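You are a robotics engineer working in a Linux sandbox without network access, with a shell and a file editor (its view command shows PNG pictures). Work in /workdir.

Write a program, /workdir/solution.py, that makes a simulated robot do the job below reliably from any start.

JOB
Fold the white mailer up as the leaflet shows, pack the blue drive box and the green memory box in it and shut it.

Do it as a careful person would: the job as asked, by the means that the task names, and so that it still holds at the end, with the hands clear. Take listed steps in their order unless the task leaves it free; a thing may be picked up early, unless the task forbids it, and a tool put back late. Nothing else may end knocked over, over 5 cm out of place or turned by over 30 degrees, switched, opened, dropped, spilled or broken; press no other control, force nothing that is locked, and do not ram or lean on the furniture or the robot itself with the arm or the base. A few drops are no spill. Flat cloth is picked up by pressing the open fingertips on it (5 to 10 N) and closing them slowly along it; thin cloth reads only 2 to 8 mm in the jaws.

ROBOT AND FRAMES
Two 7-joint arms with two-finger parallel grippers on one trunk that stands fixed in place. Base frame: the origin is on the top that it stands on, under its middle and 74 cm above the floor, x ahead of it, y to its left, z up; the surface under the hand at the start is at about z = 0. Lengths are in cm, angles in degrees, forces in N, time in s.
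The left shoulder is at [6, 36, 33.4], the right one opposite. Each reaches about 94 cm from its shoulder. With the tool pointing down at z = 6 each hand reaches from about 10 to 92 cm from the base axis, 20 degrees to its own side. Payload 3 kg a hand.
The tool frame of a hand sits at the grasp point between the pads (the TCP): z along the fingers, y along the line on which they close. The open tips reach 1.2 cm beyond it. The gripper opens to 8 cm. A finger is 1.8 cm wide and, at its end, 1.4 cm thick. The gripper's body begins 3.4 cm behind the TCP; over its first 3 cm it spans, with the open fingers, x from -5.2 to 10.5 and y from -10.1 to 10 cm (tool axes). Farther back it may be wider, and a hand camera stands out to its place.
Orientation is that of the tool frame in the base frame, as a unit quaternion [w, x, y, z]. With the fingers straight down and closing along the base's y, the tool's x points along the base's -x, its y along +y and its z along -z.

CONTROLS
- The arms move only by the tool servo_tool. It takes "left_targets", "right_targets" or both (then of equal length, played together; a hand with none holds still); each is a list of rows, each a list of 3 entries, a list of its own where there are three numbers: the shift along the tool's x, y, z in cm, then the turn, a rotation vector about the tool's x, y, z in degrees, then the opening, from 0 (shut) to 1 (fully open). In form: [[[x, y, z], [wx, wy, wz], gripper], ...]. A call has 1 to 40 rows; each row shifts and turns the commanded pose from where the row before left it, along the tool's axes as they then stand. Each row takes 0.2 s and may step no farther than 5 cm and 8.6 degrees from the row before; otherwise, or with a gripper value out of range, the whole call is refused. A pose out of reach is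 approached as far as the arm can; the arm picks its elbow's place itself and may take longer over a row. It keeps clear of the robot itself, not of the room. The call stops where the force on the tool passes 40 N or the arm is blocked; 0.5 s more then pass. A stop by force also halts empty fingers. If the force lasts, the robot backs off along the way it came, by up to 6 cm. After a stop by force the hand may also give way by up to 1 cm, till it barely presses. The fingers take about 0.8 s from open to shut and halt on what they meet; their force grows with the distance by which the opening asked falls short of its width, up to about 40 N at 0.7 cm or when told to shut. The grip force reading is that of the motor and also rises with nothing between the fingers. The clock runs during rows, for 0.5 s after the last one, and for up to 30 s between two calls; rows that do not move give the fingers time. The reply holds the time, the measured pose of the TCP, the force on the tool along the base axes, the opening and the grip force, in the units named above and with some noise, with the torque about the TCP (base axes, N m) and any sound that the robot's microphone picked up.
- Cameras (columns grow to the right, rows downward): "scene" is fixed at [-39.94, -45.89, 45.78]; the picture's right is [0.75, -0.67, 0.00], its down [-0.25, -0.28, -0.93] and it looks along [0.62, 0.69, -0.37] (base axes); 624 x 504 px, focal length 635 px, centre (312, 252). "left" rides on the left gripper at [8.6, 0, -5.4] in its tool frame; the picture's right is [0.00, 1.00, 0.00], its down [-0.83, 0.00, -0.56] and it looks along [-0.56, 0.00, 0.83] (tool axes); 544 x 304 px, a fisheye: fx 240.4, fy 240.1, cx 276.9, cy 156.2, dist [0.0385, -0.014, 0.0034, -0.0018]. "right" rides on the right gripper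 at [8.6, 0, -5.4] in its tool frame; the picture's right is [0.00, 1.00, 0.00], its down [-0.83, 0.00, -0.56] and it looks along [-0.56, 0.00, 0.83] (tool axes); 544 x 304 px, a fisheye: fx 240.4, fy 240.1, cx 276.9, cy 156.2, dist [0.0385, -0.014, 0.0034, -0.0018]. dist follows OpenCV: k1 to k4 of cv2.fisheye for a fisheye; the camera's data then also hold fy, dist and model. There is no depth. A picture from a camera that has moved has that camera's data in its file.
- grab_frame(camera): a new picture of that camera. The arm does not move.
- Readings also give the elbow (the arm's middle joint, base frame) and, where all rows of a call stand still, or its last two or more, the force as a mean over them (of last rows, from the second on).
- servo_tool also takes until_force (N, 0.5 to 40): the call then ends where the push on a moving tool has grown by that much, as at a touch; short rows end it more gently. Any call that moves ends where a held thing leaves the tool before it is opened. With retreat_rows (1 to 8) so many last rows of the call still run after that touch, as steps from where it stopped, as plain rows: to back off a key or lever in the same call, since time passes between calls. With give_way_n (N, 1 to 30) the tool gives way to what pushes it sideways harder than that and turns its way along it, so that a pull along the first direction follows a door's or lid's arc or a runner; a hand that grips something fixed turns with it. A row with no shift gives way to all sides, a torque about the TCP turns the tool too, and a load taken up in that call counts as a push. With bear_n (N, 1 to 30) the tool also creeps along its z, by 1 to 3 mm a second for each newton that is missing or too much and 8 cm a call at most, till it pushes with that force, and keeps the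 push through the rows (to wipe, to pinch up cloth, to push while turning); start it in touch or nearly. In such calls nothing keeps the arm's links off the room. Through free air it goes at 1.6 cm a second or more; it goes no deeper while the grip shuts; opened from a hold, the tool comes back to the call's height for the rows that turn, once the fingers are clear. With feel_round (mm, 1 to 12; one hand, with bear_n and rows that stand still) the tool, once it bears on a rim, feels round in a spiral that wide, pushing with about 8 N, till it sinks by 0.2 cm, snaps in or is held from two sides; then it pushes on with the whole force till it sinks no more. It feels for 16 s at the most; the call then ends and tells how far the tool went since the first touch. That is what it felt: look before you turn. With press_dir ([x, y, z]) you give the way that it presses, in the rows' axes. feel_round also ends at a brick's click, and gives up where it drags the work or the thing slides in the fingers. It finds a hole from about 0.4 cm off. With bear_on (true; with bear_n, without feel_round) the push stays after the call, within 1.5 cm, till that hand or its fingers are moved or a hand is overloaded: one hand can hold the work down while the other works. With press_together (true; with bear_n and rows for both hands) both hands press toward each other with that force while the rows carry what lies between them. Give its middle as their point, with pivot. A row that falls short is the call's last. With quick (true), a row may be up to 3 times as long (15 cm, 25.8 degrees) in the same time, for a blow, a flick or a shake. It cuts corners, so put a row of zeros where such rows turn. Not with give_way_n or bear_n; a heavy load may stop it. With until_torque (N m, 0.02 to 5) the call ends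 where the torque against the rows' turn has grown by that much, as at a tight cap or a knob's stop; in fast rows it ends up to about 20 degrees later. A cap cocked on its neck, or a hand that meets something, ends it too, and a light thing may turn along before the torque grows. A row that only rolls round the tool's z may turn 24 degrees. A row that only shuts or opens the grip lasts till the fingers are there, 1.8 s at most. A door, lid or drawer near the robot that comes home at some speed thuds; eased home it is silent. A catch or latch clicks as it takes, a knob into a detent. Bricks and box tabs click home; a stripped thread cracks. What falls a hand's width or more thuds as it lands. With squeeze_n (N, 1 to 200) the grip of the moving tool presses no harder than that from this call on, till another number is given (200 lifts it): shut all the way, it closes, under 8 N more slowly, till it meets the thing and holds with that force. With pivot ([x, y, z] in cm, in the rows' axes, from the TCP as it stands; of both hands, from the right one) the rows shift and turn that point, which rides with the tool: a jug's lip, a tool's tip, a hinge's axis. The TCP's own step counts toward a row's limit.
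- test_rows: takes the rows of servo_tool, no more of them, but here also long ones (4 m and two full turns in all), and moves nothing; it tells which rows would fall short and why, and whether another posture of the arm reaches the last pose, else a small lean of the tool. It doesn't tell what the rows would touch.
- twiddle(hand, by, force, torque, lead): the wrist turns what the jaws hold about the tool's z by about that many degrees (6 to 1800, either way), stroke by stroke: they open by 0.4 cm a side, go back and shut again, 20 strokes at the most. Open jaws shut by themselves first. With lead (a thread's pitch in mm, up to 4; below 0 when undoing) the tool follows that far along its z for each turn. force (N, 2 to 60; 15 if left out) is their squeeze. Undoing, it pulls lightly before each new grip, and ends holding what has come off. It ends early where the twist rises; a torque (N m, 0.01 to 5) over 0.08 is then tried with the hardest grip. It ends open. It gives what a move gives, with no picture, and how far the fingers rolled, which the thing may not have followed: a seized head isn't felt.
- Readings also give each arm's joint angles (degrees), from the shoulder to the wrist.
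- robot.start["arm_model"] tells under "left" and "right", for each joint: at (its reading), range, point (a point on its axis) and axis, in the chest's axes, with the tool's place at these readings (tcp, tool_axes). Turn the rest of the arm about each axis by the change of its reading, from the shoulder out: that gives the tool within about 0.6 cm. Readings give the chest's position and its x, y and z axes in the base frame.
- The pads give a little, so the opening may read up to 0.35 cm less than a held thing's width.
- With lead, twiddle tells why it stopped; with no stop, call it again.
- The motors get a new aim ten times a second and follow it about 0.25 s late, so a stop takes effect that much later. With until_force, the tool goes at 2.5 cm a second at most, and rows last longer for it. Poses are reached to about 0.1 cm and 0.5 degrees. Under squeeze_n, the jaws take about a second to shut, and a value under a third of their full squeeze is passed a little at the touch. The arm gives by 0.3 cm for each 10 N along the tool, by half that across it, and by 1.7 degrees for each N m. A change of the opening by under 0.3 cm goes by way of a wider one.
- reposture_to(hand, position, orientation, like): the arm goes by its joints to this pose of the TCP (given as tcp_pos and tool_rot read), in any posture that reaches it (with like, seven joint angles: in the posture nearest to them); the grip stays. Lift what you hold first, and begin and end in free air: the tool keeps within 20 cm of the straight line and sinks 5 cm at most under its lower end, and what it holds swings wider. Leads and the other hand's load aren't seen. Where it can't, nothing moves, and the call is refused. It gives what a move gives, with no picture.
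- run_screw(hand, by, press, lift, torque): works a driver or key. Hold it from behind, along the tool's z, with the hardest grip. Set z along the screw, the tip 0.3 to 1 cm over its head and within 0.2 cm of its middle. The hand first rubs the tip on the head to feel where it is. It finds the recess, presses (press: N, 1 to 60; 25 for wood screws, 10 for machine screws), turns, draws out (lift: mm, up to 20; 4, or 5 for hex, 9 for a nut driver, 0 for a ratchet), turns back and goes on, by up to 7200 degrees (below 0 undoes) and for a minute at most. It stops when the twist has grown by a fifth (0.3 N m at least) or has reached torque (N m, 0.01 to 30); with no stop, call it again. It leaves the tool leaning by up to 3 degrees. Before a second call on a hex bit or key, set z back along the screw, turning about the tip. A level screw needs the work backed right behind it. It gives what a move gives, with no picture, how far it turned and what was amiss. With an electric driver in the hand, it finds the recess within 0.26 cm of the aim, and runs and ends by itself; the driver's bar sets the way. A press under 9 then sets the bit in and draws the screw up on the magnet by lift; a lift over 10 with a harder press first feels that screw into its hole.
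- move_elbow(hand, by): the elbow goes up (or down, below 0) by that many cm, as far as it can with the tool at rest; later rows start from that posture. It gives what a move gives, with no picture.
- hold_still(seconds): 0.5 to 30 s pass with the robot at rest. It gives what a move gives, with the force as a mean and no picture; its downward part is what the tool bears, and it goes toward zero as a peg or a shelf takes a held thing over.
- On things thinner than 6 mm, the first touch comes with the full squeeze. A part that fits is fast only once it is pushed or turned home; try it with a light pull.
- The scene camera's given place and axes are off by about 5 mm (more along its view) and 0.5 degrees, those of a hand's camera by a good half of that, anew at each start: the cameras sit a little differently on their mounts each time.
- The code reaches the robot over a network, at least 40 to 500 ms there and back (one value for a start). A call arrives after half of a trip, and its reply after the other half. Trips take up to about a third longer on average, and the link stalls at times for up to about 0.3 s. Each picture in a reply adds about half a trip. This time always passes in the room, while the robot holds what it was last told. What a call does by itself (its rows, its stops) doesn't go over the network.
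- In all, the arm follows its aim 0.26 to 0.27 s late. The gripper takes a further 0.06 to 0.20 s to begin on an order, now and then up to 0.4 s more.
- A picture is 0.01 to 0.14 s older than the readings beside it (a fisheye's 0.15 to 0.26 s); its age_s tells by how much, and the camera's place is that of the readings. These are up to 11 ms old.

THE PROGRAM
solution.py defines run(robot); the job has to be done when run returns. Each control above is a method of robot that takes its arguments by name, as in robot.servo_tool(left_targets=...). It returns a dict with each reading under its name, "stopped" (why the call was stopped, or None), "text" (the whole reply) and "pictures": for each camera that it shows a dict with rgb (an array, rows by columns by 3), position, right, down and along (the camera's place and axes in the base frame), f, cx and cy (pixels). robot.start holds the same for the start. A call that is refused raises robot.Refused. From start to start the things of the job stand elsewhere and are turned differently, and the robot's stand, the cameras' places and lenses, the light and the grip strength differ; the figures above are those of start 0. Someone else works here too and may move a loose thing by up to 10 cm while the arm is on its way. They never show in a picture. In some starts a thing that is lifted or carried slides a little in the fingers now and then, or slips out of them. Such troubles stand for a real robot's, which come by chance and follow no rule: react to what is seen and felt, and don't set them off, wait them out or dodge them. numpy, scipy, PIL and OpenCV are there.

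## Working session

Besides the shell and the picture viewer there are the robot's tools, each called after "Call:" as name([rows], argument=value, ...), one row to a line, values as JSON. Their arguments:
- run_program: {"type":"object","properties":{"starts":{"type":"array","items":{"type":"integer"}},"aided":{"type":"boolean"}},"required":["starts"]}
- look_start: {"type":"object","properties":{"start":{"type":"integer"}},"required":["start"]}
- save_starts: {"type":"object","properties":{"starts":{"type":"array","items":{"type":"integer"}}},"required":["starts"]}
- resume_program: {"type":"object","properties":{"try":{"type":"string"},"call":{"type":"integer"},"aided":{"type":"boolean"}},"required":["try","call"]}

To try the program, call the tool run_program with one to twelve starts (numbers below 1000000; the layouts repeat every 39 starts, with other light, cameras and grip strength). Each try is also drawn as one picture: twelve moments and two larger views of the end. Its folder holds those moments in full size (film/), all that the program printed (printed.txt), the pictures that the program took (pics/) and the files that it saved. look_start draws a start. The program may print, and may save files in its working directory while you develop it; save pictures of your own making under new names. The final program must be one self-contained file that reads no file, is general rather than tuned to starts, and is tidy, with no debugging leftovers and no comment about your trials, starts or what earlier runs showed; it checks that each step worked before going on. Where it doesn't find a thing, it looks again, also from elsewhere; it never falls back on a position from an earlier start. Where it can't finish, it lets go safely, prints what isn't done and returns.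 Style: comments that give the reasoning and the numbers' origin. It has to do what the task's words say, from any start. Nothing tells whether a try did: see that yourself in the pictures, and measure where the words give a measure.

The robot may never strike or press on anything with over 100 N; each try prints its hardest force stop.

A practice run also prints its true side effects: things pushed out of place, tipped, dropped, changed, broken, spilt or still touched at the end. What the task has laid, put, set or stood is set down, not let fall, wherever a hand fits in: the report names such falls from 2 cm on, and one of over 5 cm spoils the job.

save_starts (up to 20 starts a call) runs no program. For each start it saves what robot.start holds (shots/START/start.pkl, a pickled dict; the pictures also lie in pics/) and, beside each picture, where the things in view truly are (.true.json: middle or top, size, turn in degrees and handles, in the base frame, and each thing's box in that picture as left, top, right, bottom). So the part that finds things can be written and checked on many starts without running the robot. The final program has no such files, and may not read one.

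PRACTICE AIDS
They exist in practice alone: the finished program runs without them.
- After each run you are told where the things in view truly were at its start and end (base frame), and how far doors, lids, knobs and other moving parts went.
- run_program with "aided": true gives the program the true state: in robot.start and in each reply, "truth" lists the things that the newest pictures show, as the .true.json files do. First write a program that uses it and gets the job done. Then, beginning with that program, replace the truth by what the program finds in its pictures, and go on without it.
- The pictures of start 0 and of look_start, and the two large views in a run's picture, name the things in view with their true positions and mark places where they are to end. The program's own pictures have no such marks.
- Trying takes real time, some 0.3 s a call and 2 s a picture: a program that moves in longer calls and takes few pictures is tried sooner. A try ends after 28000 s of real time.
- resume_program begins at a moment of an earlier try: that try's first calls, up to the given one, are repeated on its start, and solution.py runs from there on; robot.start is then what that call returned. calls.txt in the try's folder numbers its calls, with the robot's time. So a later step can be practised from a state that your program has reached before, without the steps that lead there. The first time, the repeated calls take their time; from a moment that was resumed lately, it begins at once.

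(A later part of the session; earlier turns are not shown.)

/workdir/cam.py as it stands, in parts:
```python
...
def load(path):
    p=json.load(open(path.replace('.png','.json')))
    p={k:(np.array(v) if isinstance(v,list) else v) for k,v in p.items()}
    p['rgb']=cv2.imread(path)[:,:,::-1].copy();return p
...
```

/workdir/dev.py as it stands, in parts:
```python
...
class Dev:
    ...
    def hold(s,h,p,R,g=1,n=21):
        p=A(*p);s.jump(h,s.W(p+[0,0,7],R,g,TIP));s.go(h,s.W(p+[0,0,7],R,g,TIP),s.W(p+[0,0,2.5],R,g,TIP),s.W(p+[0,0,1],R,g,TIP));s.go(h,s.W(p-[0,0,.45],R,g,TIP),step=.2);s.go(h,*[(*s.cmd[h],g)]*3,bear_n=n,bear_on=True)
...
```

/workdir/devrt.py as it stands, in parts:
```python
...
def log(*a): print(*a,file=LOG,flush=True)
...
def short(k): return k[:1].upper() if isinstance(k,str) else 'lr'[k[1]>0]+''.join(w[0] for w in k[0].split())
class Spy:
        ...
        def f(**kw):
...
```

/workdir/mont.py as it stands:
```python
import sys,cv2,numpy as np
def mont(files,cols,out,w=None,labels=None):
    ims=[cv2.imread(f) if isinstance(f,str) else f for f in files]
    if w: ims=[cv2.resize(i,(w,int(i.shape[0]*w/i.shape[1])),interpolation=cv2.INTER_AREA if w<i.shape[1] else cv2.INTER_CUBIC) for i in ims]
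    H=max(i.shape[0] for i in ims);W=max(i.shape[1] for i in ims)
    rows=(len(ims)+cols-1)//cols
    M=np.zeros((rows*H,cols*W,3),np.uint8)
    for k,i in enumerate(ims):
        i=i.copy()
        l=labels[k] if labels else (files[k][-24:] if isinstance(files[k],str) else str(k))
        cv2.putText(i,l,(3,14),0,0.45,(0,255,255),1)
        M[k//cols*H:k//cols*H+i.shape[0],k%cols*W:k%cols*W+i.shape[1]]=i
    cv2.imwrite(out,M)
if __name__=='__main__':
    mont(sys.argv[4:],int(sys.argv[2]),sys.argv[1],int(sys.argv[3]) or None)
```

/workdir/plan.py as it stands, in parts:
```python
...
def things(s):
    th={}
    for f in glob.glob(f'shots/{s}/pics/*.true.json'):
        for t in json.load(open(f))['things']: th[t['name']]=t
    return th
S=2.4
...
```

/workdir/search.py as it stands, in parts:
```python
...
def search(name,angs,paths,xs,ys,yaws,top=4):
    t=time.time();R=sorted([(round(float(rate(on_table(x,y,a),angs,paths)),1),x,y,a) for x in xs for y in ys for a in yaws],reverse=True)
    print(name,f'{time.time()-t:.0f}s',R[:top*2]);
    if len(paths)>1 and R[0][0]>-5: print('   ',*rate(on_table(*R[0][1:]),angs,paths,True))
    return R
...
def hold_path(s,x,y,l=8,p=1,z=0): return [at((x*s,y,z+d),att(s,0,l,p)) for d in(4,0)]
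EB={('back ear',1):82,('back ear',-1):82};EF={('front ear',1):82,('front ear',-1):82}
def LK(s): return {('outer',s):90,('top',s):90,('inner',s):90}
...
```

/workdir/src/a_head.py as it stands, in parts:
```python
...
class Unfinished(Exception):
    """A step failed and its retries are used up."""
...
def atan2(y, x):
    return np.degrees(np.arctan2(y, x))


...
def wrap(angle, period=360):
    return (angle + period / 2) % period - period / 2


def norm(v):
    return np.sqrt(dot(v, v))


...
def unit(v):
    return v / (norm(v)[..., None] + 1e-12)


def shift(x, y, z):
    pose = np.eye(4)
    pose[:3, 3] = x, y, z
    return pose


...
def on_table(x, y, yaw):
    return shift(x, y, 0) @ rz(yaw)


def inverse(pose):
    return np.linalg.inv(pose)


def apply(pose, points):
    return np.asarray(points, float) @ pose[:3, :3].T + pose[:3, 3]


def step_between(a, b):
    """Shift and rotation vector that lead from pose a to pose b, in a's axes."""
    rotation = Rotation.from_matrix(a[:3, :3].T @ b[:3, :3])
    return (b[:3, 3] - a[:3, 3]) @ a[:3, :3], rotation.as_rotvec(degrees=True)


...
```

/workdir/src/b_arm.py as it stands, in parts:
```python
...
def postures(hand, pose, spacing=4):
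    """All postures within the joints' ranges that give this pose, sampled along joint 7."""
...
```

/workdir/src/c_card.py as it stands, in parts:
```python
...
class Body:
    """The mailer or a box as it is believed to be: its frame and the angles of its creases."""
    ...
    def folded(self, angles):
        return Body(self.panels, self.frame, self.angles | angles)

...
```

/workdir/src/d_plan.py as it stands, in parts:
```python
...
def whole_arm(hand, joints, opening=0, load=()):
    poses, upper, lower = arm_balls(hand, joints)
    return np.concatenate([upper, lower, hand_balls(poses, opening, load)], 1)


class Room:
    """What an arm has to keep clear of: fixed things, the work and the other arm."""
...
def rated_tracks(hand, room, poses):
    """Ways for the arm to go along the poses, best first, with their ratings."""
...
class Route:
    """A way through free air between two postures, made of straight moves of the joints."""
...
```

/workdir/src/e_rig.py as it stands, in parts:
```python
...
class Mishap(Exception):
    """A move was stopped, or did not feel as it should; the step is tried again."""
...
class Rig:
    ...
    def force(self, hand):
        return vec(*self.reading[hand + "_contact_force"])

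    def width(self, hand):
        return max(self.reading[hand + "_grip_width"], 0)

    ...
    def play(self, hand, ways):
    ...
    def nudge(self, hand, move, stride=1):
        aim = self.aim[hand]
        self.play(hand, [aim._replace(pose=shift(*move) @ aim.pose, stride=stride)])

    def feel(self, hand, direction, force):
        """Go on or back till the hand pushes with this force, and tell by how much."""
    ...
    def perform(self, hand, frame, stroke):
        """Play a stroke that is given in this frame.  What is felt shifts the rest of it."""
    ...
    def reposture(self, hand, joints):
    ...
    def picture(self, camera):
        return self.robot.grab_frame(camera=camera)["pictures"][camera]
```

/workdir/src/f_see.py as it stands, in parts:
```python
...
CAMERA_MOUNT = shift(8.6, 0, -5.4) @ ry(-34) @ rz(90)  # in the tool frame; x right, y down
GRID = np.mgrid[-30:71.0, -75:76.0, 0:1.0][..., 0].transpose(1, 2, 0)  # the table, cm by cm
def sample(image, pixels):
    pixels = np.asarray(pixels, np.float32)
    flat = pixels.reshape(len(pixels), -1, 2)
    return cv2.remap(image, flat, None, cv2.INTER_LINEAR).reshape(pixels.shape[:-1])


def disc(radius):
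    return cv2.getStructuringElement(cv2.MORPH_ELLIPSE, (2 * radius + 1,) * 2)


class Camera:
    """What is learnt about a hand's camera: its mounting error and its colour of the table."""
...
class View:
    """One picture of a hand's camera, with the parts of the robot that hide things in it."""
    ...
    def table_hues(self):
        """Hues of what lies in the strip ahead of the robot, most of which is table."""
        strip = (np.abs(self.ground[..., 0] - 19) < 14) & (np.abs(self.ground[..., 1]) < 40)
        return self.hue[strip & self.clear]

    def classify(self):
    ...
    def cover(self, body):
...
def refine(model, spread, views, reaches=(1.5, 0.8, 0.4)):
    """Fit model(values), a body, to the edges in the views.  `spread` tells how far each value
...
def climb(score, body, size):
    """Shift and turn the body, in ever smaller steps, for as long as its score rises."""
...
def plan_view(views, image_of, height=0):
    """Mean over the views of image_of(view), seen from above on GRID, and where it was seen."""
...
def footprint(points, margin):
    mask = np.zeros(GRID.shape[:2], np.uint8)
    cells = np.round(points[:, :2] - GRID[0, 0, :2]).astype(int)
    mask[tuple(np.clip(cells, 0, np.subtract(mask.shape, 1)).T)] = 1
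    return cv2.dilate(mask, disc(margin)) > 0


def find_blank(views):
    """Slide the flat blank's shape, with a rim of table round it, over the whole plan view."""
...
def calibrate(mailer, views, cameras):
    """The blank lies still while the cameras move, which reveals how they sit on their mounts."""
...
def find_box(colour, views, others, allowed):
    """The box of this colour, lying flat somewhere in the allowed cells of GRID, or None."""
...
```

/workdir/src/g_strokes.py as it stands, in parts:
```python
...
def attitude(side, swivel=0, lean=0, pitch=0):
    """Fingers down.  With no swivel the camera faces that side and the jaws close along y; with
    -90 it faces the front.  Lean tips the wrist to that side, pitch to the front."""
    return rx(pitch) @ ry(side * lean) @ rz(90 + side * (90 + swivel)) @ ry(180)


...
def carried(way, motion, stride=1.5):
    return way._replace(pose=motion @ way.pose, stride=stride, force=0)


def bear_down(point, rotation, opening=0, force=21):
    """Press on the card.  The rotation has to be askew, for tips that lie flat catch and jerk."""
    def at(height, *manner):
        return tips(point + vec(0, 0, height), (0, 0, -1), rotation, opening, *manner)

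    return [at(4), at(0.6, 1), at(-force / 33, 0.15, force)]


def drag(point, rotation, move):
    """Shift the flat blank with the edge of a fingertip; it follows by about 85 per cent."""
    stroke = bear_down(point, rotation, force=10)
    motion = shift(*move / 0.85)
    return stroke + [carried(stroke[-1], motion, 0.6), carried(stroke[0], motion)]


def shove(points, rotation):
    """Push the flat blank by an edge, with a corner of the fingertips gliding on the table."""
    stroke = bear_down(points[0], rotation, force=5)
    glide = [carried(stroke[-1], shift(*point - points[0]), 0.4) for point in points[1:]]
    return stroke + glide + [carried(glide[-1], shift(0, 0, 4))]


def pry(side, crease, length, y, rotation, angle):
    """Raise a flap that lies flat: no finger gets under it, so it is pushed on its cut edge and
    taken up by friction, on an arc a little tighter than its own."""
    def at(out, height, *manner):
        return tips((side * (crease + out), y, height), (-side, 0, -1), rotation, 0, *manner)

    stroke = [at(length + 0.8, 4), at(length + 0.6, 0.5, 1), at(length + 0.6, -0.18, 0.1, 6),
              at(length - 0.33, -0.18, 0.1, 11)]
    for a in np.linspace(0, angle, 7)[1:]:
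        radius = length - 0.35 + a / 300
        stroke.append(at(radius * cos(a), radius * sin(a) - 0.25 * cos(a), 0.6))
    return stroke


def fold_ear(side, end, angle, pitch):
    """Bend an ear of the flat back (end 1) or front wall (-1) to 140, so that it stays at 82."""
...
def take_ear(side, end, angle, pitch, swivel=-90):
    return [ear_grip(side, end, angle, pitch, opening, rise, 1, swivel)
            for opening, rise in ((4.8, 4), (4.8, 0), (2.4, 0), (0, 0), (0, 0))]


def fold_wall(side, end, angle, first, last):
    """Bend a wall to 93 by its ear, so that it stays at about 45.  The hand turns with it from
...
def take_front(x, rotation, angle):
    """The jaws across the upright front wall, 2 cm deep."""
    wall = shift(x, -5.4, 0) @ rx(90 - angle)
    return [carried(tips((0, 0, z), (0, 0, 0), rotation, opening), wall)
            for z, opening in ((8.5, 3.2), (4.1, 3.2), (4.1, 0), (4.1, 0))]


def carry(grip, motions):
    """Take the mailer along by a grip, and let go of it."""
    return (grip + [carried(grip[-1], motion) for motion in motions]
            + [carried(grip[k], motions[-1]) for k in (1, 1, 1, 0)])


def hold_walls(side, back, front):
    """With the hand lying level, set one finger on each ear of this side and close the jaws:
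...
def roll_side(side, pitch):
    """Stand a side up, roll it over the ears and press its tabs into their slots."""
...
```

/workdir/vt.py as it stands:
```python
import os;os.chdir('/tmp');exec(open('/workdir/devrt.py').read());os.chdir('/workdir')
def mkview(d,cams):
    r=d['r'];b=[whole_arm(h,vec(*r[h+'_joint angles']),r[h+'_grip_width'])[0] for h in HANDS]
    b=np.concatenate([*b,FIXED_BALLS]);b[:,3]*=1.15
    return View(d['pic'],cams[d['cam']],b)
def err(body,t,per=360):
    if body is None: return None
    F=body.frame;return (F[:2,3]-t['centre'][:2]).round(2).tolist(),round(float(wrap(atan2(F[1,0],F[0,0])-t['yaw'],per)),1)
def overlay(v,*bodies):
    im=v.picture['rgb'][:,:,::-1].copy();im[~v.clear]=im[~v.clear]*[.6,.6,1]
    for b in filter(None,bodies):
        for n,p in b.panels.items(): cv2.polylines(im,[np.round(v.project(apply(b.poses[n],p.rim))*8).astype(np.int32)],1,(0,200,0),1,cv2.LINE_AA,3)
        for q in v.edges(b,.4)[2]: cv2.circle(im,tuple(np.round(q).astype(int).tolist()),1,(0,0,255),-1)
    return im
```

```bash
cd /workdir; sed -i 's/at(length - 0.33, -0.18, 0.1, 11)/at(length - 0.33, -0.18, 0.1, 15)/' src/g_strokes.py
cat >> src/f_see.py <<'E'
def learn_table(camera, views):
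    """The table is the bluest thing of any size ahead of the robot."""
    hues = np.concatenate([view.table_hues() for view in views if view.camera is camera])
    camera.table_hue = np.median(hues[hues[:, 0] > np.percentile(hues[:, 0], 85) - 0.12], 0)


def find_table(views):
    """The cells of GRID in the table's rectangle, and those where bare table was seen."""
    bare = plan_view(views, lambda view: view.thing < 0.3)[0] > 0.2
    bare = cv2.morphologyEx(bare.astype(np.uint8), cv2.MORPH_OPEN, disc(2))
    _, labels, statistics, _ = cv2.connectedComponentsWithStats(bare)
    ahead = (np.abs(GRID[..., 0] - 19) < 14) & (np.abs(GRID[..., 1]) < 40)
    parts = [k for k in np.unique(labels[ahead]) if k and statistics[k, cv2.CC_STAT_AREA] > 100]
    cells = GRID[np.isin(labels, parts)]
    low, high = np.percentile(cells, (0.3, 99.7), axis=0)
    return np.all((GRID >= low) & (GRID <= high), -1), bare > 0


def obstacle_points(cells):
    """Points that fill other things on these cells.  Their height can't be seen; they are taken
    to rise away from the robot as steeply and as high as the leaflet on its stand does."""
    image = cells.astype(np.float32)
    depth = sum(sample(image, (GRID - k * unit(GRID) - GRID[0, 0])[..., 1::-1]) for k in range(1, 15))
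    return np.concatenate([GRID[cells & (2 * depth >= z)] + (0, 0, z) for z in range(0, 28, 3)])


def agreement(views, body):
    """How much better the body explains the pictures than bare table does."""
    return sum(cv2.sumElems(view.evidence * view.cover(body))[0] for view in views)


def fit_mailer(mailer, views, unsure):
    """Find the mailer near where it is believed to be.  `unsure` maps the creases that may be
    anywhere to their ranges; the others are only let creep a little."""
    def score(body):
        return agreement(views, body)

    mailer = climb(score, mailer, 4)
    for name, (low, high) in unsure.items():
        # Where the outline does not tell, the believed angle stays.
        believed = mailer.angles[name]
        mailer = max((mailer.folded({name: angle}) for angle in (believed, *range(low, high + 1, 6))),
                     key=lambda body: score(body) - 0.6 * abs(body.angles[name] - believed))
    mailer = climb(score, mailer, 1)
    loose = [name for name in BLANK if name in unsure
             or name in ("front", "back", "lid") and mailer.angles[name] > 5]

    def model(values):
        angles = {name: mailer.angles[name] + change for name, change in zip(loose, values[3:])}
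        return Body(BLANK, mailer.frame @ on_table(*values[:3]), mailer.angles | angles)

    return refine(model, [1, 1, 4] + [6 if name in unsure else 2 for name in loose], views)


E
cat > src/h_bench.py <<'E'
# ---------------------------------------------------------------- working at the table

def camera_over(x, y, z, yaw):
    """The tool's pose with its camera here, looking straight down."""
    return shift(x, y, z) @ rz(yaw + 90) @ rx(180) @ inverse(CAMERA_MOUNT)


def poses_of(frame, stroke):
    return [frame @ way.pose for way in stroke]


class Bench:
    """What is known of the table and the things on it, and moves that keep clear of them."""

    def __init__(self, rig):
        self.rig, self.cameras = rig, {hand: Camera() for hand in HANDS}
        self.mailer, self.boxes = None, {}
        self.table = self.free = None            # cells of GRID
        self.fixed = cKDTree(GRID.reshape(-1, 3) + (0, 0, 20))  # till it has looked, it stays high
        self.rest = {}
        for hand in HANDS:
            choices = postures(hand, camera_over(27, 44 * SIDE[hand], 46, 0))
            self.rest[hand] = choices[np.abs(choices[:, [2, 4]]).sum(1).argmin()]

    # ------------------------------------------------------------ planning

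    def room(self, other_arm, states=()):
        bodies = [body for body in (self.mailer, *self.boxes.values(), *states) if body]
        points = np.concatenate([np.zeros((1, 3))] + [body.points() for body in bodies])
        return Room(self.fixed, points, other_arm)

    def tracks(self, hand, poses, states=()):
        """Rated ways along the poses while the other arm rests."""
        resting = whole_arm(OTHER[hand], self.rest[OTHER[hand]], 8)
        return rated_tracks(hand, self.room(resting, states), poses)

    def choose(self, frame, options, states=(), enough=2):
        """Of the (hand, stroke) options the first that has room enough, or else the best."""
        best = (-np.inf, None, None, None)
        for hand, stroke in options:
            tracks, ratings = self.tracks(hand, poses_of(frame, stroke), states)
            if len(ratings) and ratings[0] > best[0]:
                best = (ratings[0], hand, stroke, tracks[0, 0])
            if best[0] > enough:
                break
        return best

    def choose_pair(self, worker, stroke, hold, states):
        """Postures in which one hand does the stroke while the other keeps up the hold."""
        frame, holder = self.mailer.frame, OTHER[worker]
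        works, work_ratings = self.tracks(worker, poses_of(frame, stroke), states)
        holds, hold_ratings = self.tracks(holder, poses_of(frame, hold), states)
        best = (-np.inf, None)
        for track, rating in zip(works, work_ratings):
            if rating <= best[0] or not len(holds):
                break
            swept = whole_arm(worker, track[::2]).reshape(-1, 4)
            apart = np.minimum(gap(whole_arm(holder, holds[:, -1]), swept),
                               gap(whole_arm(holder, holds[:, 0]), whole_arm(worker, track[0])))
            ratings = np.minimum(np.minimum(apart, rating), hold_ratings)
            if ratings.max() > best[0]:
                best = (ratings.max(), {worker: track[0], holder: holds[ratings.argmax(), 0]})
        return best

    # ------------------------------------------------------------ moving

    def is_resting(self, hand):
        return np.abs(self.rig.joints(hand) - self.rest[hand]).max() < 10

    def route(self, hand, joints, load):
        room = self.room(self.rig.balls(OTHER[hand]))
        route = Route(hand, room, self.rig.joints(hand), joints, self.rig.width(hand), load)
        if gap(whole_arm(hand, joints), room.other_arm)[0] < -0.5:
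            return None
        return route.search(2.5) or route.search(0.8)

    def travel(self, hand, joints, load=()):
        corners = self.route(hand, joints, load)
        if not corners and not self.is_resting(OTHER[hand]):
            for corner in self.route(OTHER[hand], self.rest[OTHER[hand]], ()) or ():
                self.rig.reposture(OTHER[hand], corner)
            corners = self.route(hand, joints, load)
        if not corners:
            raise Mishap("the %s arm found no free way" % hand)
        for corner in corners:
            self.rig.reposture(hand, corner)

    def retire(self, hand):
        if not self.is_resting(hand):
            self.travel(hand, self.rest[hand])

    def work_alone(self, choice):
        rating, hand, stroke, joints = choice
        if rating < -0.5:
            raise Mishap("no hand has room for the stroke")
        self.retire(OTHER[hand])
        self.travel(hand, joints)
        self.rig.perform(hand, self.mailer.frame, stroke)

    def work_held(self, worker, stroke, hold, states):
        rating, starts = self.choose_pair(worker, stroke, hold, states)
        if rating < -0.5:
            raise Mishap("the arms have no room side by side")
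        for hand in sorted(HANDS, key=self.is_resting):
            self.travel(hand, starts[hand])
        holder, frame = OTHER[worker], self.mailer.frame
        self.rig.perform(holder, frame, hold)
        self.rig.perform(worker, frame, stroke)
        self.rig.nudge(holder, (0, 0, 0.8), 0.3)
        self.rig.perform(holder, frame, hold[:1])
        self.retire(holder)

    def back_off(self):
        """Let go of whatever is held, and rise clear of it."""
        for hand in HANDS:
            if self.rig.pose(hand)[2, 3] < 22:
                opening = min(self.rig.width(hand) + 1.5, 8)
                self.rig.play(hand, [Way(self.rig.pose(hand), opening)] * 2)
                self.rig.nudge(hand, -5 * self.rig.pose(hand)[:3, 2] + (0, 0, 2))

    # ------------------------------------------------------------ looking

    def snap(self, hand):
        balls = np.concatenate([self.rig.balls(hand), self.rig.balls(OTHER[hand]), FIXED_BALLS])
        view = View(self.rig.picture(hand), self.cameras[hand], balls * (1, 1, 1, 1.15))
        return view if view.camera.table_hue is None else view.classify()

    def view(self, hand, poses):
        """Take a picture from whichever of these poses is the easiest to get to."""
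        choices = []
        for pose in poses:
            tracks, ratings = self.tracks(hand, [pose])
            way = np.abs(tracks[:, 0] - self.rig.joints(hand)).max(1)
            choices += zip(ratings - way / 200, tracks[:, 0])
        self.retire(OTHER[hand])
        self.travel(hand, max(choices, key=lambda choice: choice[0])[1])
        return self.snap(hand)

    def view_over(self, x, y, z=37):
        hand = min(HANDS, key=lambda h: (self.is_resting(h), -SIDE[h] * y))
        return self.view(hand, [camera_over(max(x, 17), y, z, yaw) for yaw in range(-90, 91, 45)])

    def survey(self):
        """Look over the whole table with both hands."""
        views = []
        for hand in HANDS:
            self.retire(hand)
        for hand in HANDS:
            self.retire(OTHER[hand])
            views += [self.snap(hand), self.view(hand, [camera_over(16, 16 * SIDE[hand], 36, 0)]),
                      self.view(hand, [camera_over(20, 0, 36, -90 * SIDE[hand])])]
        return views

    def get_acquainted(self):
        for hand in HANDS:
            self.rig.nudge(hand, (0, 0, 10), 4)
        views = self.survey()
        for camera in self.cameras.values():
            learn_table(camera, views)
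        for view in views:
            view.classify()
        mailer, seen = calibrate(find_blank(views), views, self.cameras.values())
        self.table, bare = find_table(views)
        within_reach = self.table & (np.abs(GRID[..., 0] - 20) < 27)
        boxes = {colour: find_box(colour, views, [mailer], within_reach) for colour in BOXES}
        if seen < 0.7 or None in boxes.values():
            raise Mishap("the mailer and the two boxes were not all seen")
        self.mailer, self.boxes = mailer, boxes
        known = footprint(np.concatenate([body.points() for body in (mailer, *boxes.values())]), 2)
        others = self.table & plan_view(views, lambda view: view.thing)[1] & ~bare & ~known
        others &= ~footprint(FIXED_BALLS, 11)
        others = cv2.morphologyEx(others.astype(np.uint8), cv2.MORPH_OPEN, disc(2)) > 0
        self.free = self.table & ~others
        self.fixed = cKDTree(obstacle_points(others))

    def look(self, believed=None, unsure=None):
        """See where the mailer is and how it is folded, starting from what is believed."""
        self.mailer = believed or self.mailer
        x, y, _ = apply(self.mailer.frame, (0, 1, 0))
        views = []
        for dx, dy in ((0, 0), (6, 10), (6, -10)):
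            views.append(self.view_over(x + dx, y + dy))
            mailer, seen = fit_mailer(self.mailer, views, unsure or {})
            if seen > 0.7:
                self.mailer = mailer
                return
            unsure = {name: (0, 100) for name in BLANK if name != "bottom"}
        raise Mishap("the mailer does not look as it should")


E
python - <<'E'
import os;os.chdir('/tmp');exec(open('/workdir/devrt.py').read())
print(step_between(camera_over(24,42,36,30),shift(24,42,36)@rz(30)@ry(214)@shift(-8.6,0,5.4)))
print(Bench(None).rest)
E
cat > t.py <<'E'
from vt import *
from mont import mont
ims=[]
for run in sorted(glob.glob('runs/070*')):
    D=[pickle.load(open(f,'rb')) for f in sorted(glob.glob(run+'/pic*.pkl'))];T=D[-1]['T'];D=[D[i] for i in(0,1,2,3,5,6)]
    class R: nudge=lambda *a:0
    b=Bench(R());V=[mkview(d,b.cameras) for d in D];b.survey=lambda:V;t=time.time();b.get_acquainted()
    print(run[9:],[err(x,T[n],180) for x,n in zip(b.boxes.values(),('blue drive box','green memory box'))],round(time.time()-t,1),GRID[b.table].min(0),GRID[b.table].max(0),b.fixed.n)
    im=np.zeros((*GRID.shape[:2],3),np.uint8);im[b.table]=(120,80,40)
    for z in range(0,28,3): im[footprint(b.fixed.data[b.fixed.data[:,2]==z],0)]=(0,z*9,200)
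    for x in(b.mailer,*b.boxes.values()): im[footprint(x.points(),0)]=255
    t=T.get('mailer leaflet')
    if t: im[footprint(apply(on_table(*t['centre'][:2],t['yaw']),[(x,-9.65,0) for x in range(-21,22)]),0)]=(255,0,255)
    ims.append(cv2.resize(im,None,fx=2,fy=2,interpolation=0))
mont(ims,3,'/tmp/m.png')
E
python t.py
```

```text
(array([-0.,  0., -0.]), array([ 0., -0., -0.]))
{'left': array([-16. , -30. ,   3.5, 141.2,  -5.9, 101.9, -13. ]), 'right': array([-16. , -30. ,   3.5, 141.2,  -5.9, 101.9, -13. ])}
start17 [([0.05, 0.21], -0.2), ([0.04, -0.11], -0.8)] 0.5 [-29. -75.   0.] [40. 43.  0.] 2599
start2 [([-0.21, -0.25], -0.3), ([-0.19, 0.06], -0.7)] 0.5 [-10. -43.   0.] [67. 74.  0.] 7772
start25 [([-0.22, 0.19], -0.3), ([-0.19, 0.02], -0.9)] 0.5 [-29. -60.   0.] [35. 58.  0.] 2773
start26 [([0.09, -0.02], -0.5), ([0.08, 0.21], 0.0)] 0.5 [-10. -73.   0.] [68. 45.  0.] 7521
start33 [([-0.03, 0.08], 0.2), ([-0.14, -0.17], -0.2)] 0.5 [-29. -40.   0.] [35. 75.  0.] 2056
start8 [([-0.25, -0.17], -0.1), ([-0.19, 0.22], -1.1)] 0.4 [ -5. -75.   0.] [61. 40.  0.] 8442
```

View /tmp/m.png

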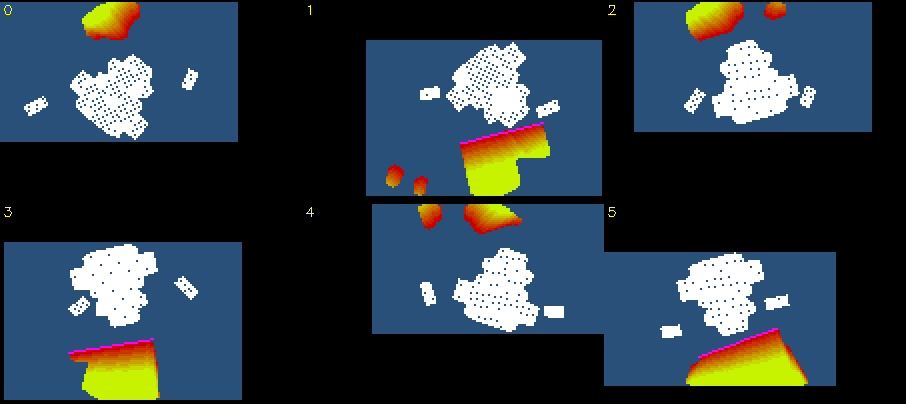

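```bash
cd /workdir
cat > s2.py <<'E'
from vt import *
from plan import things
FA=(0,2,3,4,5,8,18,19,20,22,23,26,27,29,35,38)
def leafpts(s):
    t=things(s).get('mailer leaflet')
    if not t: return np.zeros((0,3))
    g=np.array([(x,-9.65+z*.51,z) for x in np.linspace(-21,21,22) for z in np.linspace(0,26.5,15)])
    return apply(on_table(*t['centre'][:2],t['yaw']),g)
LEAF=np.concatenate([leafpts(s) for s in FA]);BACK=np.array([(-5-z*.51,y,z) for y in range(-38,39,2) for z in range(0,27,2)])
FX=dict(A=cKDTree(LEAF),B=cKDTree(BACK),AB=cKDTree(np.r_[LEAF,BACK]))
b=Bench(None)
def rate(fam,spot,angs,w,stroke,hold=None,full=False):
    b.fixed=FX[fam];S=[Body(BLANK,on_table(*spot),a) for a in angs];b.mailer=S[0]
    pts=np.concatenate([s.points() for s in S]);c=b.fixed.query(pts,distance_upper_bound=5)[0].min();up=pts[pts[:,2]>.6]
    if len(up): c=min(c,gap(np.insert(up,3,0,1),FIXED_BALLS))
    if c<1: return -9
    r=b.choose_pair(w,stroke,hold,S[1:]) if hold else b.choose(S[0].frame,[(w,stroke)],S[1:])[::3]
    return (round(c,1),*r) if full else round(float(max(min(r[0],c+.5),-8)),1)
def search(name,f,*ranges,top=6):
    t=time.time();R=sorted([(f(*p),*p) for p in product(*ranges)],key=lambda r:-r[0]);print(name,f'{time.time()-t:.0f}s',*[str(r).replace(' ','') for r in R[:top]]);return R
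EB={('back ear',1):82,('back ear',-1):82};EF={('front ear',1):82,('front ear',-1):82}
def LK(s): return {('outer',s):90,('top',s):90,('inner',s):90}
BOX={**EB,**EF,**LK(1),**LK(-1),'back':84,'front':84};B45={**EB,'back':45};W45={**B45,**EF,'front':44};W90={**W45,'back':89,'front':89}
E
cat > t.py <<'E'
from s2 import *
def ear(fam,spot,s,end,p,hp,hl,hx,st):
    w='left' if s*sin(spot[2])>0 else 'right'
    return rate(fam,spot,st,w,fold_ear(s,end,0,p),bear_down(vec(-hx*s,7.7*end,.3),attitude(-s,0,hl,hp)))
search('A ears',lambda x,a,p,hl:min(ear('A',(x,0,a),s,1,p,p,hl,6,[EB]) for s in(1,-1)),(5,6,7),(-90,),(-12,-18),(4,8))
search('B ears',lambda x,y,a,p,hl:min(ear('B',(x,y,a),s,1,p,p,hl,6,[EB]) for s in(1,-1)),(26,29),(-7,-3),(100,110),(6,15),(4,8),top=9)
E
cat > t2.py <<'E'
from s2 import *
def wall(fam,spot,w,s,end,p0,p1,st): return rate(fam,spot,[{**st,('back' if end>0 else 'front'):a} for a in(10,45,93)],w,fold_wall(s,end,0,p0,p1))
search('A wall',lambda x,y,a,p:wall('A',(x,y,a),'left',-1,1,p,p+57,EB),(12,14),(-9,-6),(-125,-135,-145),(-45,-35))
search('B wall',lambda x,y,a,w,s,p:wall('B',(x,y,a),w,s,1,p,p+60,EB),(26,29),(-7,-3),(100,110),HANDS,(1,-1),(-30,-20),top=9)
search('F wall',lambda x,y,a,s:wall('AB',(x,y,a),'left',s,-1,45,-12,{**B45,**EF}),(15,18,21),(-10,-7),(120,130,140),(1,-1),top=12)
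E
python t.py & python t2.py; wait
```

```text
A wall 1s (2.1,12,-9,-135,-45) (2.1,12,-6,-135,-45) (2.1,14,-9,-135,-45) (2.1,14,-6,-135,-45) (2.1,14,-6,-145,-35) (1.9,14,-6,-145,-45)
B wall 1s (2.4,29,-7,110,'left',1,-20) (2.2,29,-7,110,'left',1,-30) (-0.6,29,-7,110,'right',1,-20) (-0.9,29,-7,110,'right',-1,-30) (-1.0,29,-7,110,'right',1,-30) (-1.2,29,-7,110,'right',-1,-20) (-1.3,29,-7,110,'left',-1,-20) (-1.6,29,-7,110,'left',-1,-30) (-9,26,-7,100,'left',1,-30)
F wall 2s (1.9,15,-10,120,-1) (1.7,15,-10,130,-1) (1.6,21,-7,130,1) (1.0,15,-7,130,-1) (0.9,15,-7,140,-1) (0.5,18,-10,120,1) (0.1,21,-10,130,1) (-0.0,21,-10,120,1) (-0.2,18,-10,120,-1) (-0.4,18,-7,130,1) (-0.6,18,-10,130,-1) (-0.7,18,-10,140,-1)
A ears 1s (1.3,6,-90,-18,4) (1.3,6,-90,-18,8) (0.8,5,-90,-18,4) (0.8,5,-90,-18,8) (0.6,6,-90,-12,4) (0.6,6,-90,-12,8)
B ears 5s (2.8,29,-3,110,15,8) (2.7,29,-3,100,15,4) (2.7,29,-3,100,15,8) (2.7,29,-3,110,15,4) (2.4,29,-7,100,15,4) (2.4,29,-7,100,15,8) (2.1,29,-3,100,6,4) (2.1,29,-3,100,6,8) (1.8,29,-3,110,6,4)
```

```bash
cd /workdir; cat >> s2.py <<'E'
def ear(fam,spot,s,end,p,hp,hl,hx,st,hy=7.7):
    w='left' if s*sin(spot[2])>0 else 'right'
    return rate(fam,spot,st,w,fold_ear(s,end,0,p),bear_down(vec(-hx*s,hy*end,.3),attitude(-s,0,hl,hp)))
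def wall(fam,spot,w,s,end,p0,p1,st): return rate(fam,spot,[{**st,('back' if end>0 else 'front'):a} for a in(10,45,93)],w,fold_wall(s,end,0,p0,p1))
E
cat > t.py <<'E'
from s2 import *
search('A ears',lambda x,y,a,p,hp,hl,hx:min(ear('A',(x,y,a),s,1,p,hp,hl,hx,[EB]) for s in(1,-1)),(5,6,7),(0,-2),(-95,-90,-82),(-18,),(-18,-25),(6,),(6,4))
search('F ears',lambda x,y,a,p,hl:min(ear('AB',(x,y,a),s,-1,p,p,hl,6,[B45]) for s in(1,-1)),(17,19,21),(-10,-13),(110,120,130),(-4,4,10),(6,),top=9)
E
cat > t2.py <<'E'
from s2 import *
search('side1',lambda x,y,a:rate('AB',(x,y,a),[W45,W90],'left',roll_side(1,3),hold_walls(-1,42,44)),(20,22,24,26),(-16,-13,-10,-7),(100,110,120,130),top=9)
search('side2',lambda x,y,a,l:rate('AB',(x,y,a),[{**W90,**LK(1),'back':84}],'right',roll_side(-1,3),take_front(6.4,attitude(1,0,l),84)),(19,21,23),(-7,-4,-1,2),(100,110,120),(5,10),top=9)
search('B wall',lambda x,y,a,p:wall('B',(x,y,a),'left',1,1,p,p+60,EB),(28,29,30),(-9,-7,-5),(105,110,115),(-25,),top=9)
search('B ears',lambda x,y,a,p,hl:min(ear('B',(x,y,a),s,1,p,p,hl,6,[EB]) for s in(1,-1)),(29,30),(-7,-5),(110,),(8,15),(4,8),top=9)
E
python t.py & python t2.py; wait
```

```text
A ears 11s (1.3,6,0,-90,-18,-18,6,6) (1.3,6,0,-90,-18,-25,6,6) (1.3,6,0,-90,-18,-25,6,4) (1.1,7,-2,-82,-18,-25,6,6) (1.0,5,0,-82,-18,-18,6,6) (1.0,5,0,-82,-18,-25,6,6)
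F ears 6s (1.7,19,-13,120,4,6) (1.7,21,-13,110,-4,6) (1.5,17,-10,120,10,6) (1.4,19,-10,120,4,6) (1.3,21,-13,120,-4,6) (1.0,19,-10,120,-4,6) (0.9,19,-13,120,10,6) (0.9,21,-10,120,-4,6) (0.8,19,-13,120,-4,6)
side1 4s (2.5,22,-13,110) (2.5,24,-13,110) (2.3,26,-13,100) (2.1,26,-16,100) (1.7,24,-16,110) (1.7,24,-13,100) (1.5,26,-10,100) (1.4,26,-10,110) (1.0,26,-13,110)
side2 10s (1.8,19,-1,110,10) (1.7,19,2,110,10) (1.7,21,-1,120,10) (1.7,21,2,110,10) (1.6,19,-1,120,10) (1.6,21,-4,110,10) (1.6,23,-7,110,10) (1.4,21,2,120,10) (1.2,23,-1,110,10)
B wall 1s (2.9,29,-9,105,-25) (2.9,30,-9,105,-25) (2.9,30,-9,110,-25) (2.7,29,-9,110,-25) (2.7,30,-5,115,-25) (2.6,30,-7,105,-25) (2.6,30,-7,115,-25) (2.5,30,-7,110,-25) (2.5,30,-5,110,-25)
B ears 2s (2.8,30,-5,110,15,8) (2.7,30,-5,110,15,4) (2.5,30,-7,110,15,4) (2.5,30,-7,110,15,8) (2.3,29,-5,110,15,4) (2.3,29,-5,110,15,8) (2.2,30,-5,110,8,4) (2.2,30,-5,110,8,8) (1.6,29,-7,110,15,4)
```

```bash
cd /workdir; cat > t2.py <<'E'
from s2 import *
search('side2',lambda x,y,a,l,hx:rate('AB',(x,y,a),[{**W90,**LK(1),'back':84}],'right',roll_side(-1,3),take_front(hx,attitude(1,0,l),84)),(23,25),(-13,-10,-7),(105,110),(10,16),(6.4,),top=9)
search('side1',lambda x,y,a:rate('AB',(x,y,a),[W45,W90],'left',roll_side(1,3),hold_walls(-1,42,44)),(23,25),(-13,-10),(105,110),top=9)
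def path(fam,ang,*spots):
    o=[]
    for p,q in zip(spots,spots[1:]):
        for s in np.linspace(p,q,6):
            pts=Body(BLANK,on_table(*s),ang).points();up=pts[pts[:,2]>.6];o.append((min(9,FX[fam].query(pts)[0].min()),gap(np.insert(up,3,0,1),FIXED_BALLS)))
    print(spots,'\n',np.array(o).T)
path('A',EB,(6,0,-90),(13,-7,-135))
path('A',B45,(13,-7,-135),(14,-7,-180),(16,-9,-210),(19,-12,-240))
path('B',B45,(30,-7,110),(19,-12,120))
E
python t2.py
```

```text
side2 3s (1.6,23,-7,110,10,6.4) (1.6,23,-7,110,16,6.4) (0.9,25,-7,105,10,6.4) (0.8,25,-10,105,10,6.4) (0.8,25,-10,105,16,6.4) (0.7,25,-7,105,16,6.4) (0.3,23,-10,110,10,6.4) (0.3,23,-10,110,16,6.4) (0.1,23,-13,110,10,6.4)
side1 1s (2.8,23,-13,110) (2.7,25,-13,105) (2.1,23,-13,105) (1.7,25,-13,110) (1.4,25,-10,110) (-9,23,-10,105) (-9,23,-10,110) (-9,25,-10,105)
((6, 0, -90), (13, -7, -135)) 
 [[ 1.8  1.9  2.7  3.5  4.4  3.7]
 [ 9.2  9.9 10.9 12.2 10.2  8.3]]
((13, -7, -135), (14, -7, -180), (16, -9, -210), (19, -12, -240)) 
 [[3.7 3.1 3.  3.1 2.5 2.5 2.5 2.6 3.1 3.4 3.8 4.3 4.3 4.9 5.1 5.5 5.7 6.1]
 [5.  3.9 3.4 3.8 3.5 2.7 2.7 2.7 2.8 2.7 2.3 1.8 1.8 1.1 1.  1.3 1.6 1.8]]
((30, -7, 110), (19, -12, 120)) 
 [[9.  9.  9.  9.  9.  8.6]
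 [4.  2.  1.6 2.5 3.4 1.8]]
```

```bash
cd /workdir; cat > src/i_move.py <<'E'
# ---------------------------------------------------------------- moving the work

def spot_of(frame):
    return vec(frame[0, 3], frame[1, 3], atan2(frame[1, 0], frame[0, 0]))


def way_to(frame, spot):
    """From a frame on the table to a spot (x, y, yaw), turning the short way."""
    way = spot - spot_of(frame)
    return vec(way[0], way[1], wrap(way[2]))


def frames_along(frame, spots):
    frames = [frame]
    for spot in spots:
        start, way = spot_of(frames[-1]), way_to(frames[-1], spot)
        count = int(max(norm(way[:2]) / 4, abs(way[2]) / 12)) + 1
        frames += [on_table(*start + way * k / count) for k in range(1, count + 1)]
    return frames[1:]


class Mover(Bench):
    """Brings the mailer to the spots where the arms have room for a step."""

    def is_at(self, spot):
        way = way_to(self.mailer.frame, spot)
        return norm(way[:2]) < 1.2 and abs(way[2]) < 4

    def is_on_table(self, points):
        return not np.any(footprint(apply(self.mailer.frame, points), 2) & ~self.free)

    def drag_options(self, move):
        move = vec(*move, 0) @ self.mailer.frame[:3, :3]
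        for (x, y), yaw, hand in product(((0, 3), (0, -3), (0, 15), (12, 0), (-12, 0)),
                                         range(0, 360, 90), HANDS):
            point = vec(x, y, CARD)
            if self.is_on_table([point, point + move / 0.85]):
                yield hand, drag(point, rz(yaw) @ attitude(1, 0, 2, 15), move)

    def shove_options(self, spot):
        """Pushes on the far edges of the side strips and the tuck that turn the blank toward the
        spot, the best first."""
        frame = self.mailer.frame
        angle = np.clip(way_to(frame, spot)[2], -30, 30)
        s, pushes = np.sign(angle), []
        for point, push in (((18, -4.9 * s), (0, s)), ((-18, 4.9 * s), (0, -s)),
                            ((7.15 * s, 23.8), (-s, 0)), ((12.55 * s, 17.5), (-s, 0))):
            point, push = vec(*point, 0), vec(*push, 0)
            # A sliding plate turns about a point beyond its middle (0, 5.5), as far from that as
            # the square of its mean radius, 13 cm, over the lever.
            lever = np.cross(push, np.cross(point - (0, 5.5, 0), push))
            pivot = shift(*(0, 5.5, 0) - lever * 13 ** 2 / (lever @ lever))
            motions = [pivot @ rz(a) @ inverse(pivot) for a in np.linspace(0, angle, 5)]
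            path = [point - 2.2 * push] + [apply(motion, point - 1.1 * push) for motion in motions]
            swept = np.concatenate([self.mailer.at(frame @ m).points() for m in motions[1:]])
            if self.is_on_table(path) and self.fixed.query(swept, distance_upper_bound=2)[0].min() > 0.7:
                heading = atan2(push[1], push[0]) + angle / 2
                pushes.append((norm(way_to(frame @ motions[-1], spot)[:2]), heading, path))
        for (_, heading, path), half_turn, hand in product(sorted(pushes), (0, 180), HANDS):
            yield hand, shove(path, rz(heading + half_turn) @ attitude(1, 0, 2, 2))

    def carry_options(self, frames):
        angles = self.mailer.angles
        motions = [inverse(self.mailer.frame) @ frame for frame in frames]
        if angles["inner", 1] > 45:
            grips = [take_front(3, attitude(side, 0, lean), angles["front"])
                     for lean in (0, 15, -15) for side in (1, -1)]
        else:
            grips = [take_ear(side, end, angles[wall], pitch, swivel)
                     for pitch, swivel, (wall, end), side in product(
                         (20, 0, -20), (-90, 90), (("front", -1), ("back", 1)), (1, -1))
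                     if angles[wall + " ear", side] > 70
                     and (pitch >= 0 or wall == "front" or angles["back"] < 10)]
        return [(hand, carry(grip, motions)) for grip in grips for hand in HANDS]

    def move_toward(self, spots):
        """One stroke that brings the mailer nearer to the last spot, by way of the others."""
        frame = self.mailer.frame
        if any(self.mailer.angles["back ear", side] > 70 for side in (1, -1)):
            frames = frames_along(frame, spots)
            for share in (1, 0.7, 0.4):
                part = frames[:int(np.ceil(share * len(frames)))]
                choice = self.choose(frame, self.carry_options(part))
                if choice[0] > 1:
                    break
            after = part[-1]
        else:
            way = way_to(frame, spots[-1])
            choice = (-np.inf,)
            if abs(way[2]) >= 4 and norm(way[:2]) < 10:
                choice = self.choose(frame, self.shove_options(spots[-1]), enough=1.5)
                after = frame @ shift(0, 5.5, 0) @ rz(np.clip(way[2], -30, 30)) @ shift(0, -5.5, 0)
            if choice[0] < (0.5 if norm(way[:2]) > 1.2 else -0.5):
                choice = self.choose(frame, self.drag_options(way[:2]))
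                after = shift(way[0], way[1], 0) @ frame
        self.work_alone(choice)
        self.look(self.mailer.at(after))


E
cat > src/j_job.py <<'E'
# ---------------------------------------------------------------- the job

class Job(Mover):
    """The steps.  Their spots (x, y, yaw of the mailer) and pitches are those at which the model
    of the robot leaves the most room between the post, the arms and the leaflet."""

    def attempt(self, what, step, is_done, unsure=None, tries=4):
        for _ in range(tries):
            if is_done():
                return
            try:
                step()
            except Mishap as mishap:
                print("%s: %s" % (what, mishap))
                self.back_off()
                self.look(unsure=unsure)
        if not is_done():
            raise Unfinished(what)

    def bring(self, *spots):
        def step():
            left = abs(way_to(self.mailer.frame, spots[-1])[2])
            self.move_toward([spot for spot in spots if abs(wrap(spots[-1][2] - spot[2])) <= left])

        self.attempt("moving the mailer", step, lambda: self.is_at(spots[-1]), tries=10)

    def hand_at(self, side):
        return "left" if side * self.mailer.frame[1, 0] > 0 else "right"

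    def ear(self, wall, side, spots, pitch):
        name, end = (wall + " ear", side), 1 if wall == "back" else -1
        unsure = {name: (0, 90)}

        def step():
            self.bring(*spots)
            after = self.mailer.folded({name: 82})
            hold = bear_down(vec(-6 * side, 7.7 * end, CARD), attitude(-side, 0, 6, pitch))
            self.work_held(self.hand_at(side), fold_ear(side, end, self.mailer.angles[name], pitch),
                           hold, [after])
            self.look(after, unsure)

        self.attempt("folding a %s ear" % wall, step, lambda: self.mailer.angles[name] > 70, unsure)

    def wall(self, name, side, spot, pitches):
        unsure = {name: (0, 66)}

        def step():
            self.bring(spot)
            stroke = fold_wall(side, 1 if name == "back" else -1, self.mailer.angles[name], *pitches)
            states = [self.mailer.folded({name: angle}) for angle in (45, 93)]
            self.work_alone(self.choose(self.mailer.frame, [("left", stroke)], states))
            self.look(states[0], unsure)

        self.attempt("folding the %s wall" % name, step, lambda: self.mailer.angles[name] > 36, unsure)

    def side(self, side, spot):
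        strip = [(name, side) for name in ("outer", "top", "inner")]
        unsure = {name: (0, 96) for name in (*strip, "front", "back")}

        def step():
            self.bring(spot)
            angles = self.mailer.angles
            after = self.mailer.folded(dict.fromkeys(strip, 90) | {"back": 84, "front": 86})
            if side == 1:
                hold = hold_walls(-1, angles["back"], angles["front"])
            else:
                hold = take_front(6.4, attitude(1, 0, 10), angles["front"])
                hold.append(carried(hold[-1], shift(0, 0, -0.3), 0.1)._replace(force=10))
            self.work_held(self.hand_at(side), roll_side(side, 3), hold, [after])
            self.look(after, unsure)

        self.attempt("rolling a side over", step,
                     lambda: min(self.mailer.angles[name] for name in strip) > 75, unsure)

    def fold(self):
        if self.mailer.frame[0, 1] > 0:  # the lid lies away from the robot
            for side in (1, -1):
                self.ear("back", side, [(6, 0, -90)], -18)
            self.wall("back", -1, (13, -7, -135), (-45, 12))
        else:
            for side in (1, -1):
                self.ear("back", side, [(30, -7, 110)], 12)
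            self.wall("back", 1, (30, -7, 110), (-25, 35))
        for side in (1, -1):
            self.ear("front", side, [(14, -7, 180), (16.5, -9.5, 150), (19, -12, 120)], 4)
        self.wall("front", 1, (21, -7, 130), (45, -12))
        self.side(1, (23, -13, 110))
        self.side(-1, (22, -5, 110))


E
cat >> devrt.py <<'E'
def A(d): return ' '.join(f'{short(k)}{v:.0f}' for k,v in d.items() if abs(v)>2.5)
class Dev(Job):
    def __init__(s,robot,n=0):
        s.spy=Spy(robot,n);Job.__init__(s,Rig(s.spy));s.verbose=False
        rig=s.rig;feel=rig.feel
        def f(h,d,F):
            o=feel(h,d,F);s.felt.append(f'{h[0]}{F:.0f}:{o@d:.2f}');return o
        rig.feel=f;s.felt=[]
    def show(s,tag=''):
        M=s.mailer.frame;I=inverse(M);r=s.rig;t=s.spy.T.get('white mailer')
        log(s.spy.n,tag,*[f'{h[0]}:{(I@r.pose(h)@shift(0,0,TIP))[:3,3]} F{(r.force(h)@M[:3,:3]).round()} w{r.width(h):.1f}' for h in HANDS if r.pose(h)[2,3]<24],*([spot_of(I@s.spy.M()),t['tilt'],A({k:v for k,v in s.spy.ang.items() if abs(v-s.mailer.angles[k])>3})] if t else []))
    def look(s,*a,**k):
        try: Job.look(s,*a,**k)
        finally:
            m=s.mailer;t=s.spy.T.get('white mailer')
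            log(s.spy.n,f't{s.rig.reading["time"]:.0f}',*s.felt,'see',spot_of(m.frame),A({k:v for k,v in m.angles.items() if abs(v-getattr(s,'old',{}).get(k,0))>2}),*(['| true',spot_of(inverse(m.frame)@s.spy.M()),' '.join(f'{short(k)}{v:.0f}' for k,v in s.spy.ang.items() if abs(v-m.angles[k])>3.5)] if t else []));s.felt=[];s.old=m.angles
        s.save()
    def save(s): pickle.dump(dict(cams={h:vars(c) for h,c in s.cameras.items()},m=(s.mailer.frame,s.mailer.angles),boxes={c:b.frame for c,b in s.boxes.items()},rest={k:v for k,v in vars(s).items() if k in('table','free','fixed','packed')}),open(f'job{s.spy.n}.pkl','wb'))
    def load(s,f):
        d=pickle.load(open(f,'rb'));vars(s).update(d['rest']);s.mailer=Body(BLANK,*d['m']);s.boxes={c:Body(BOXES[c],F) for c,F in d['boxes'].items()};s.old=s.mailer.angles
        for h in HANDS: vars(s.cameras[h]).update(d['cams'][h])
    def work_alone(s,c): s.felt.append(f'{c[1]} {c[0]:.1f}');Job.work_alone(s,c)
    def choose_pair(s,*a): r=Job.choose_pair(s,*a);s.felt.append(f'pair {r[0]:.1f}');return r
def resume(robot,run,n):
    j=Dev(robot,n);j.load(glob.glob(f'/workdir/runs/{run}*/job{n}.pkl')[0]);return j
_print=print
def print(*a,**k):
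    _print(*a,**k)
    if not k and os.getcwd()!='/workdir': log('!',*a)
E
cat > solution.py <<'E'
exec(open('/workdir/devrt.py').read())
def run(robot):
    j=Dev(robot);j.get_acquainted();log(spot_of(j.mailer.frame));j.fold()
E
cat > t2.py <<'E'
from s2 import *
for s in range(39):
    T=things(s);f=lambda n:(*np.round(T[n]['centre'][:2]).astype(int).tolist(),int(T[n]['yaw'])) if n in T else None
    print(s,f('white mailer'),f('blue drive box'),f('green memory box'),end=' | ' if s%2==0 else '\n')
E
python t2.py | sed 's/, /,/g'
```

```text
0 (14,19,-109) (24,50,151) (26,-17,48) | 1 (28,-1,86) (25,-34,27) (12,20,70)
2 (8,17,-52) (24,48,112) (16,-12,101) | 3 (14,-19,-68) (16,11,-64) (23,-54,-149)
4 (8,-16,-90) (23,15,58) (25,-38,111) | 5 (14,-14,-97) None (28,-47,-138)
6 (19,2,76) (26,-24,-108) (25,31,142) | 7 (24,0,78) (32,-32,-137) (26,37,153)
8 (9,-18,-74) (20,11,-78) (34,-42,-82) | 9 (26,-4,88) (28,-34,65) (29,29,47)
10 (21,-2,90) (31,-30,-65) (30,30,146) | 11 (25,-1,86) (25,-34,127) (7,20,-56)
12 (21,-7,72) (27,-36,-1) (10,19,103) | 13 (19,13,102) (16,-20,18) (20,55,-77)
14 (30,-16,73) (25,-46,20) (19,12,157) | 15 (21,-6,71) (27,-28,28) (20,22,-174)
16 (24,13,97) (3,-15,14) (26,48,68) | 17 (22,-21,51) (22,-58,-62) (9,20,156)
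18 (13,-19,-69) (31,15,85) (14,-59,-149) | 19 (13,-8,-89) (36,22,101) (34,-28,-175)
20 (14,-15,-116) (4,16,11) (25,-46,103) | 21 (25,1,67) (28,-34,80) (19,28,-57)
22 (13,11,-82) (25,36,-45) (4,-16,77) | 23 (13,10,-86) (28,36,110) (14,-19,28)
24 (22,1,120) (22,-27,25) (27,45,-103) | 25 (18,0,106) (20,-30,145) None
26 (4,-19,-77) (12,18,46) (22,-36,129) | 27 (12,-19,-108) (14,16,-154) (24,-55,-173)
28 (28,5,53) (23,-33,100) (29,30,18) | 29 (10,-16,-79) (17,19,-117) (23,-54,-19)
30 (27,14,89) None (33,43,-13) | 31 (26,-1,92) (26,-40,26) (12,20,135)
32 (20,4,102) (15,-24,125) (0,22,-47) | 33 (20,22,70) (15,-12,-164) (24,51,-91)
34 (34,15,94) (20,-19,-175) (31,44,71) | 35 (10,-18,-77) (22,12,-131) (27,-42,152)
36 (23,-11,78) (28,-40,-138) (19,21,-157) | 37 (21,6,111) (28,-34,-17) (28,27,-2)
38 (13,15,-78) (32,49,88) (12,-18,125) | 
```

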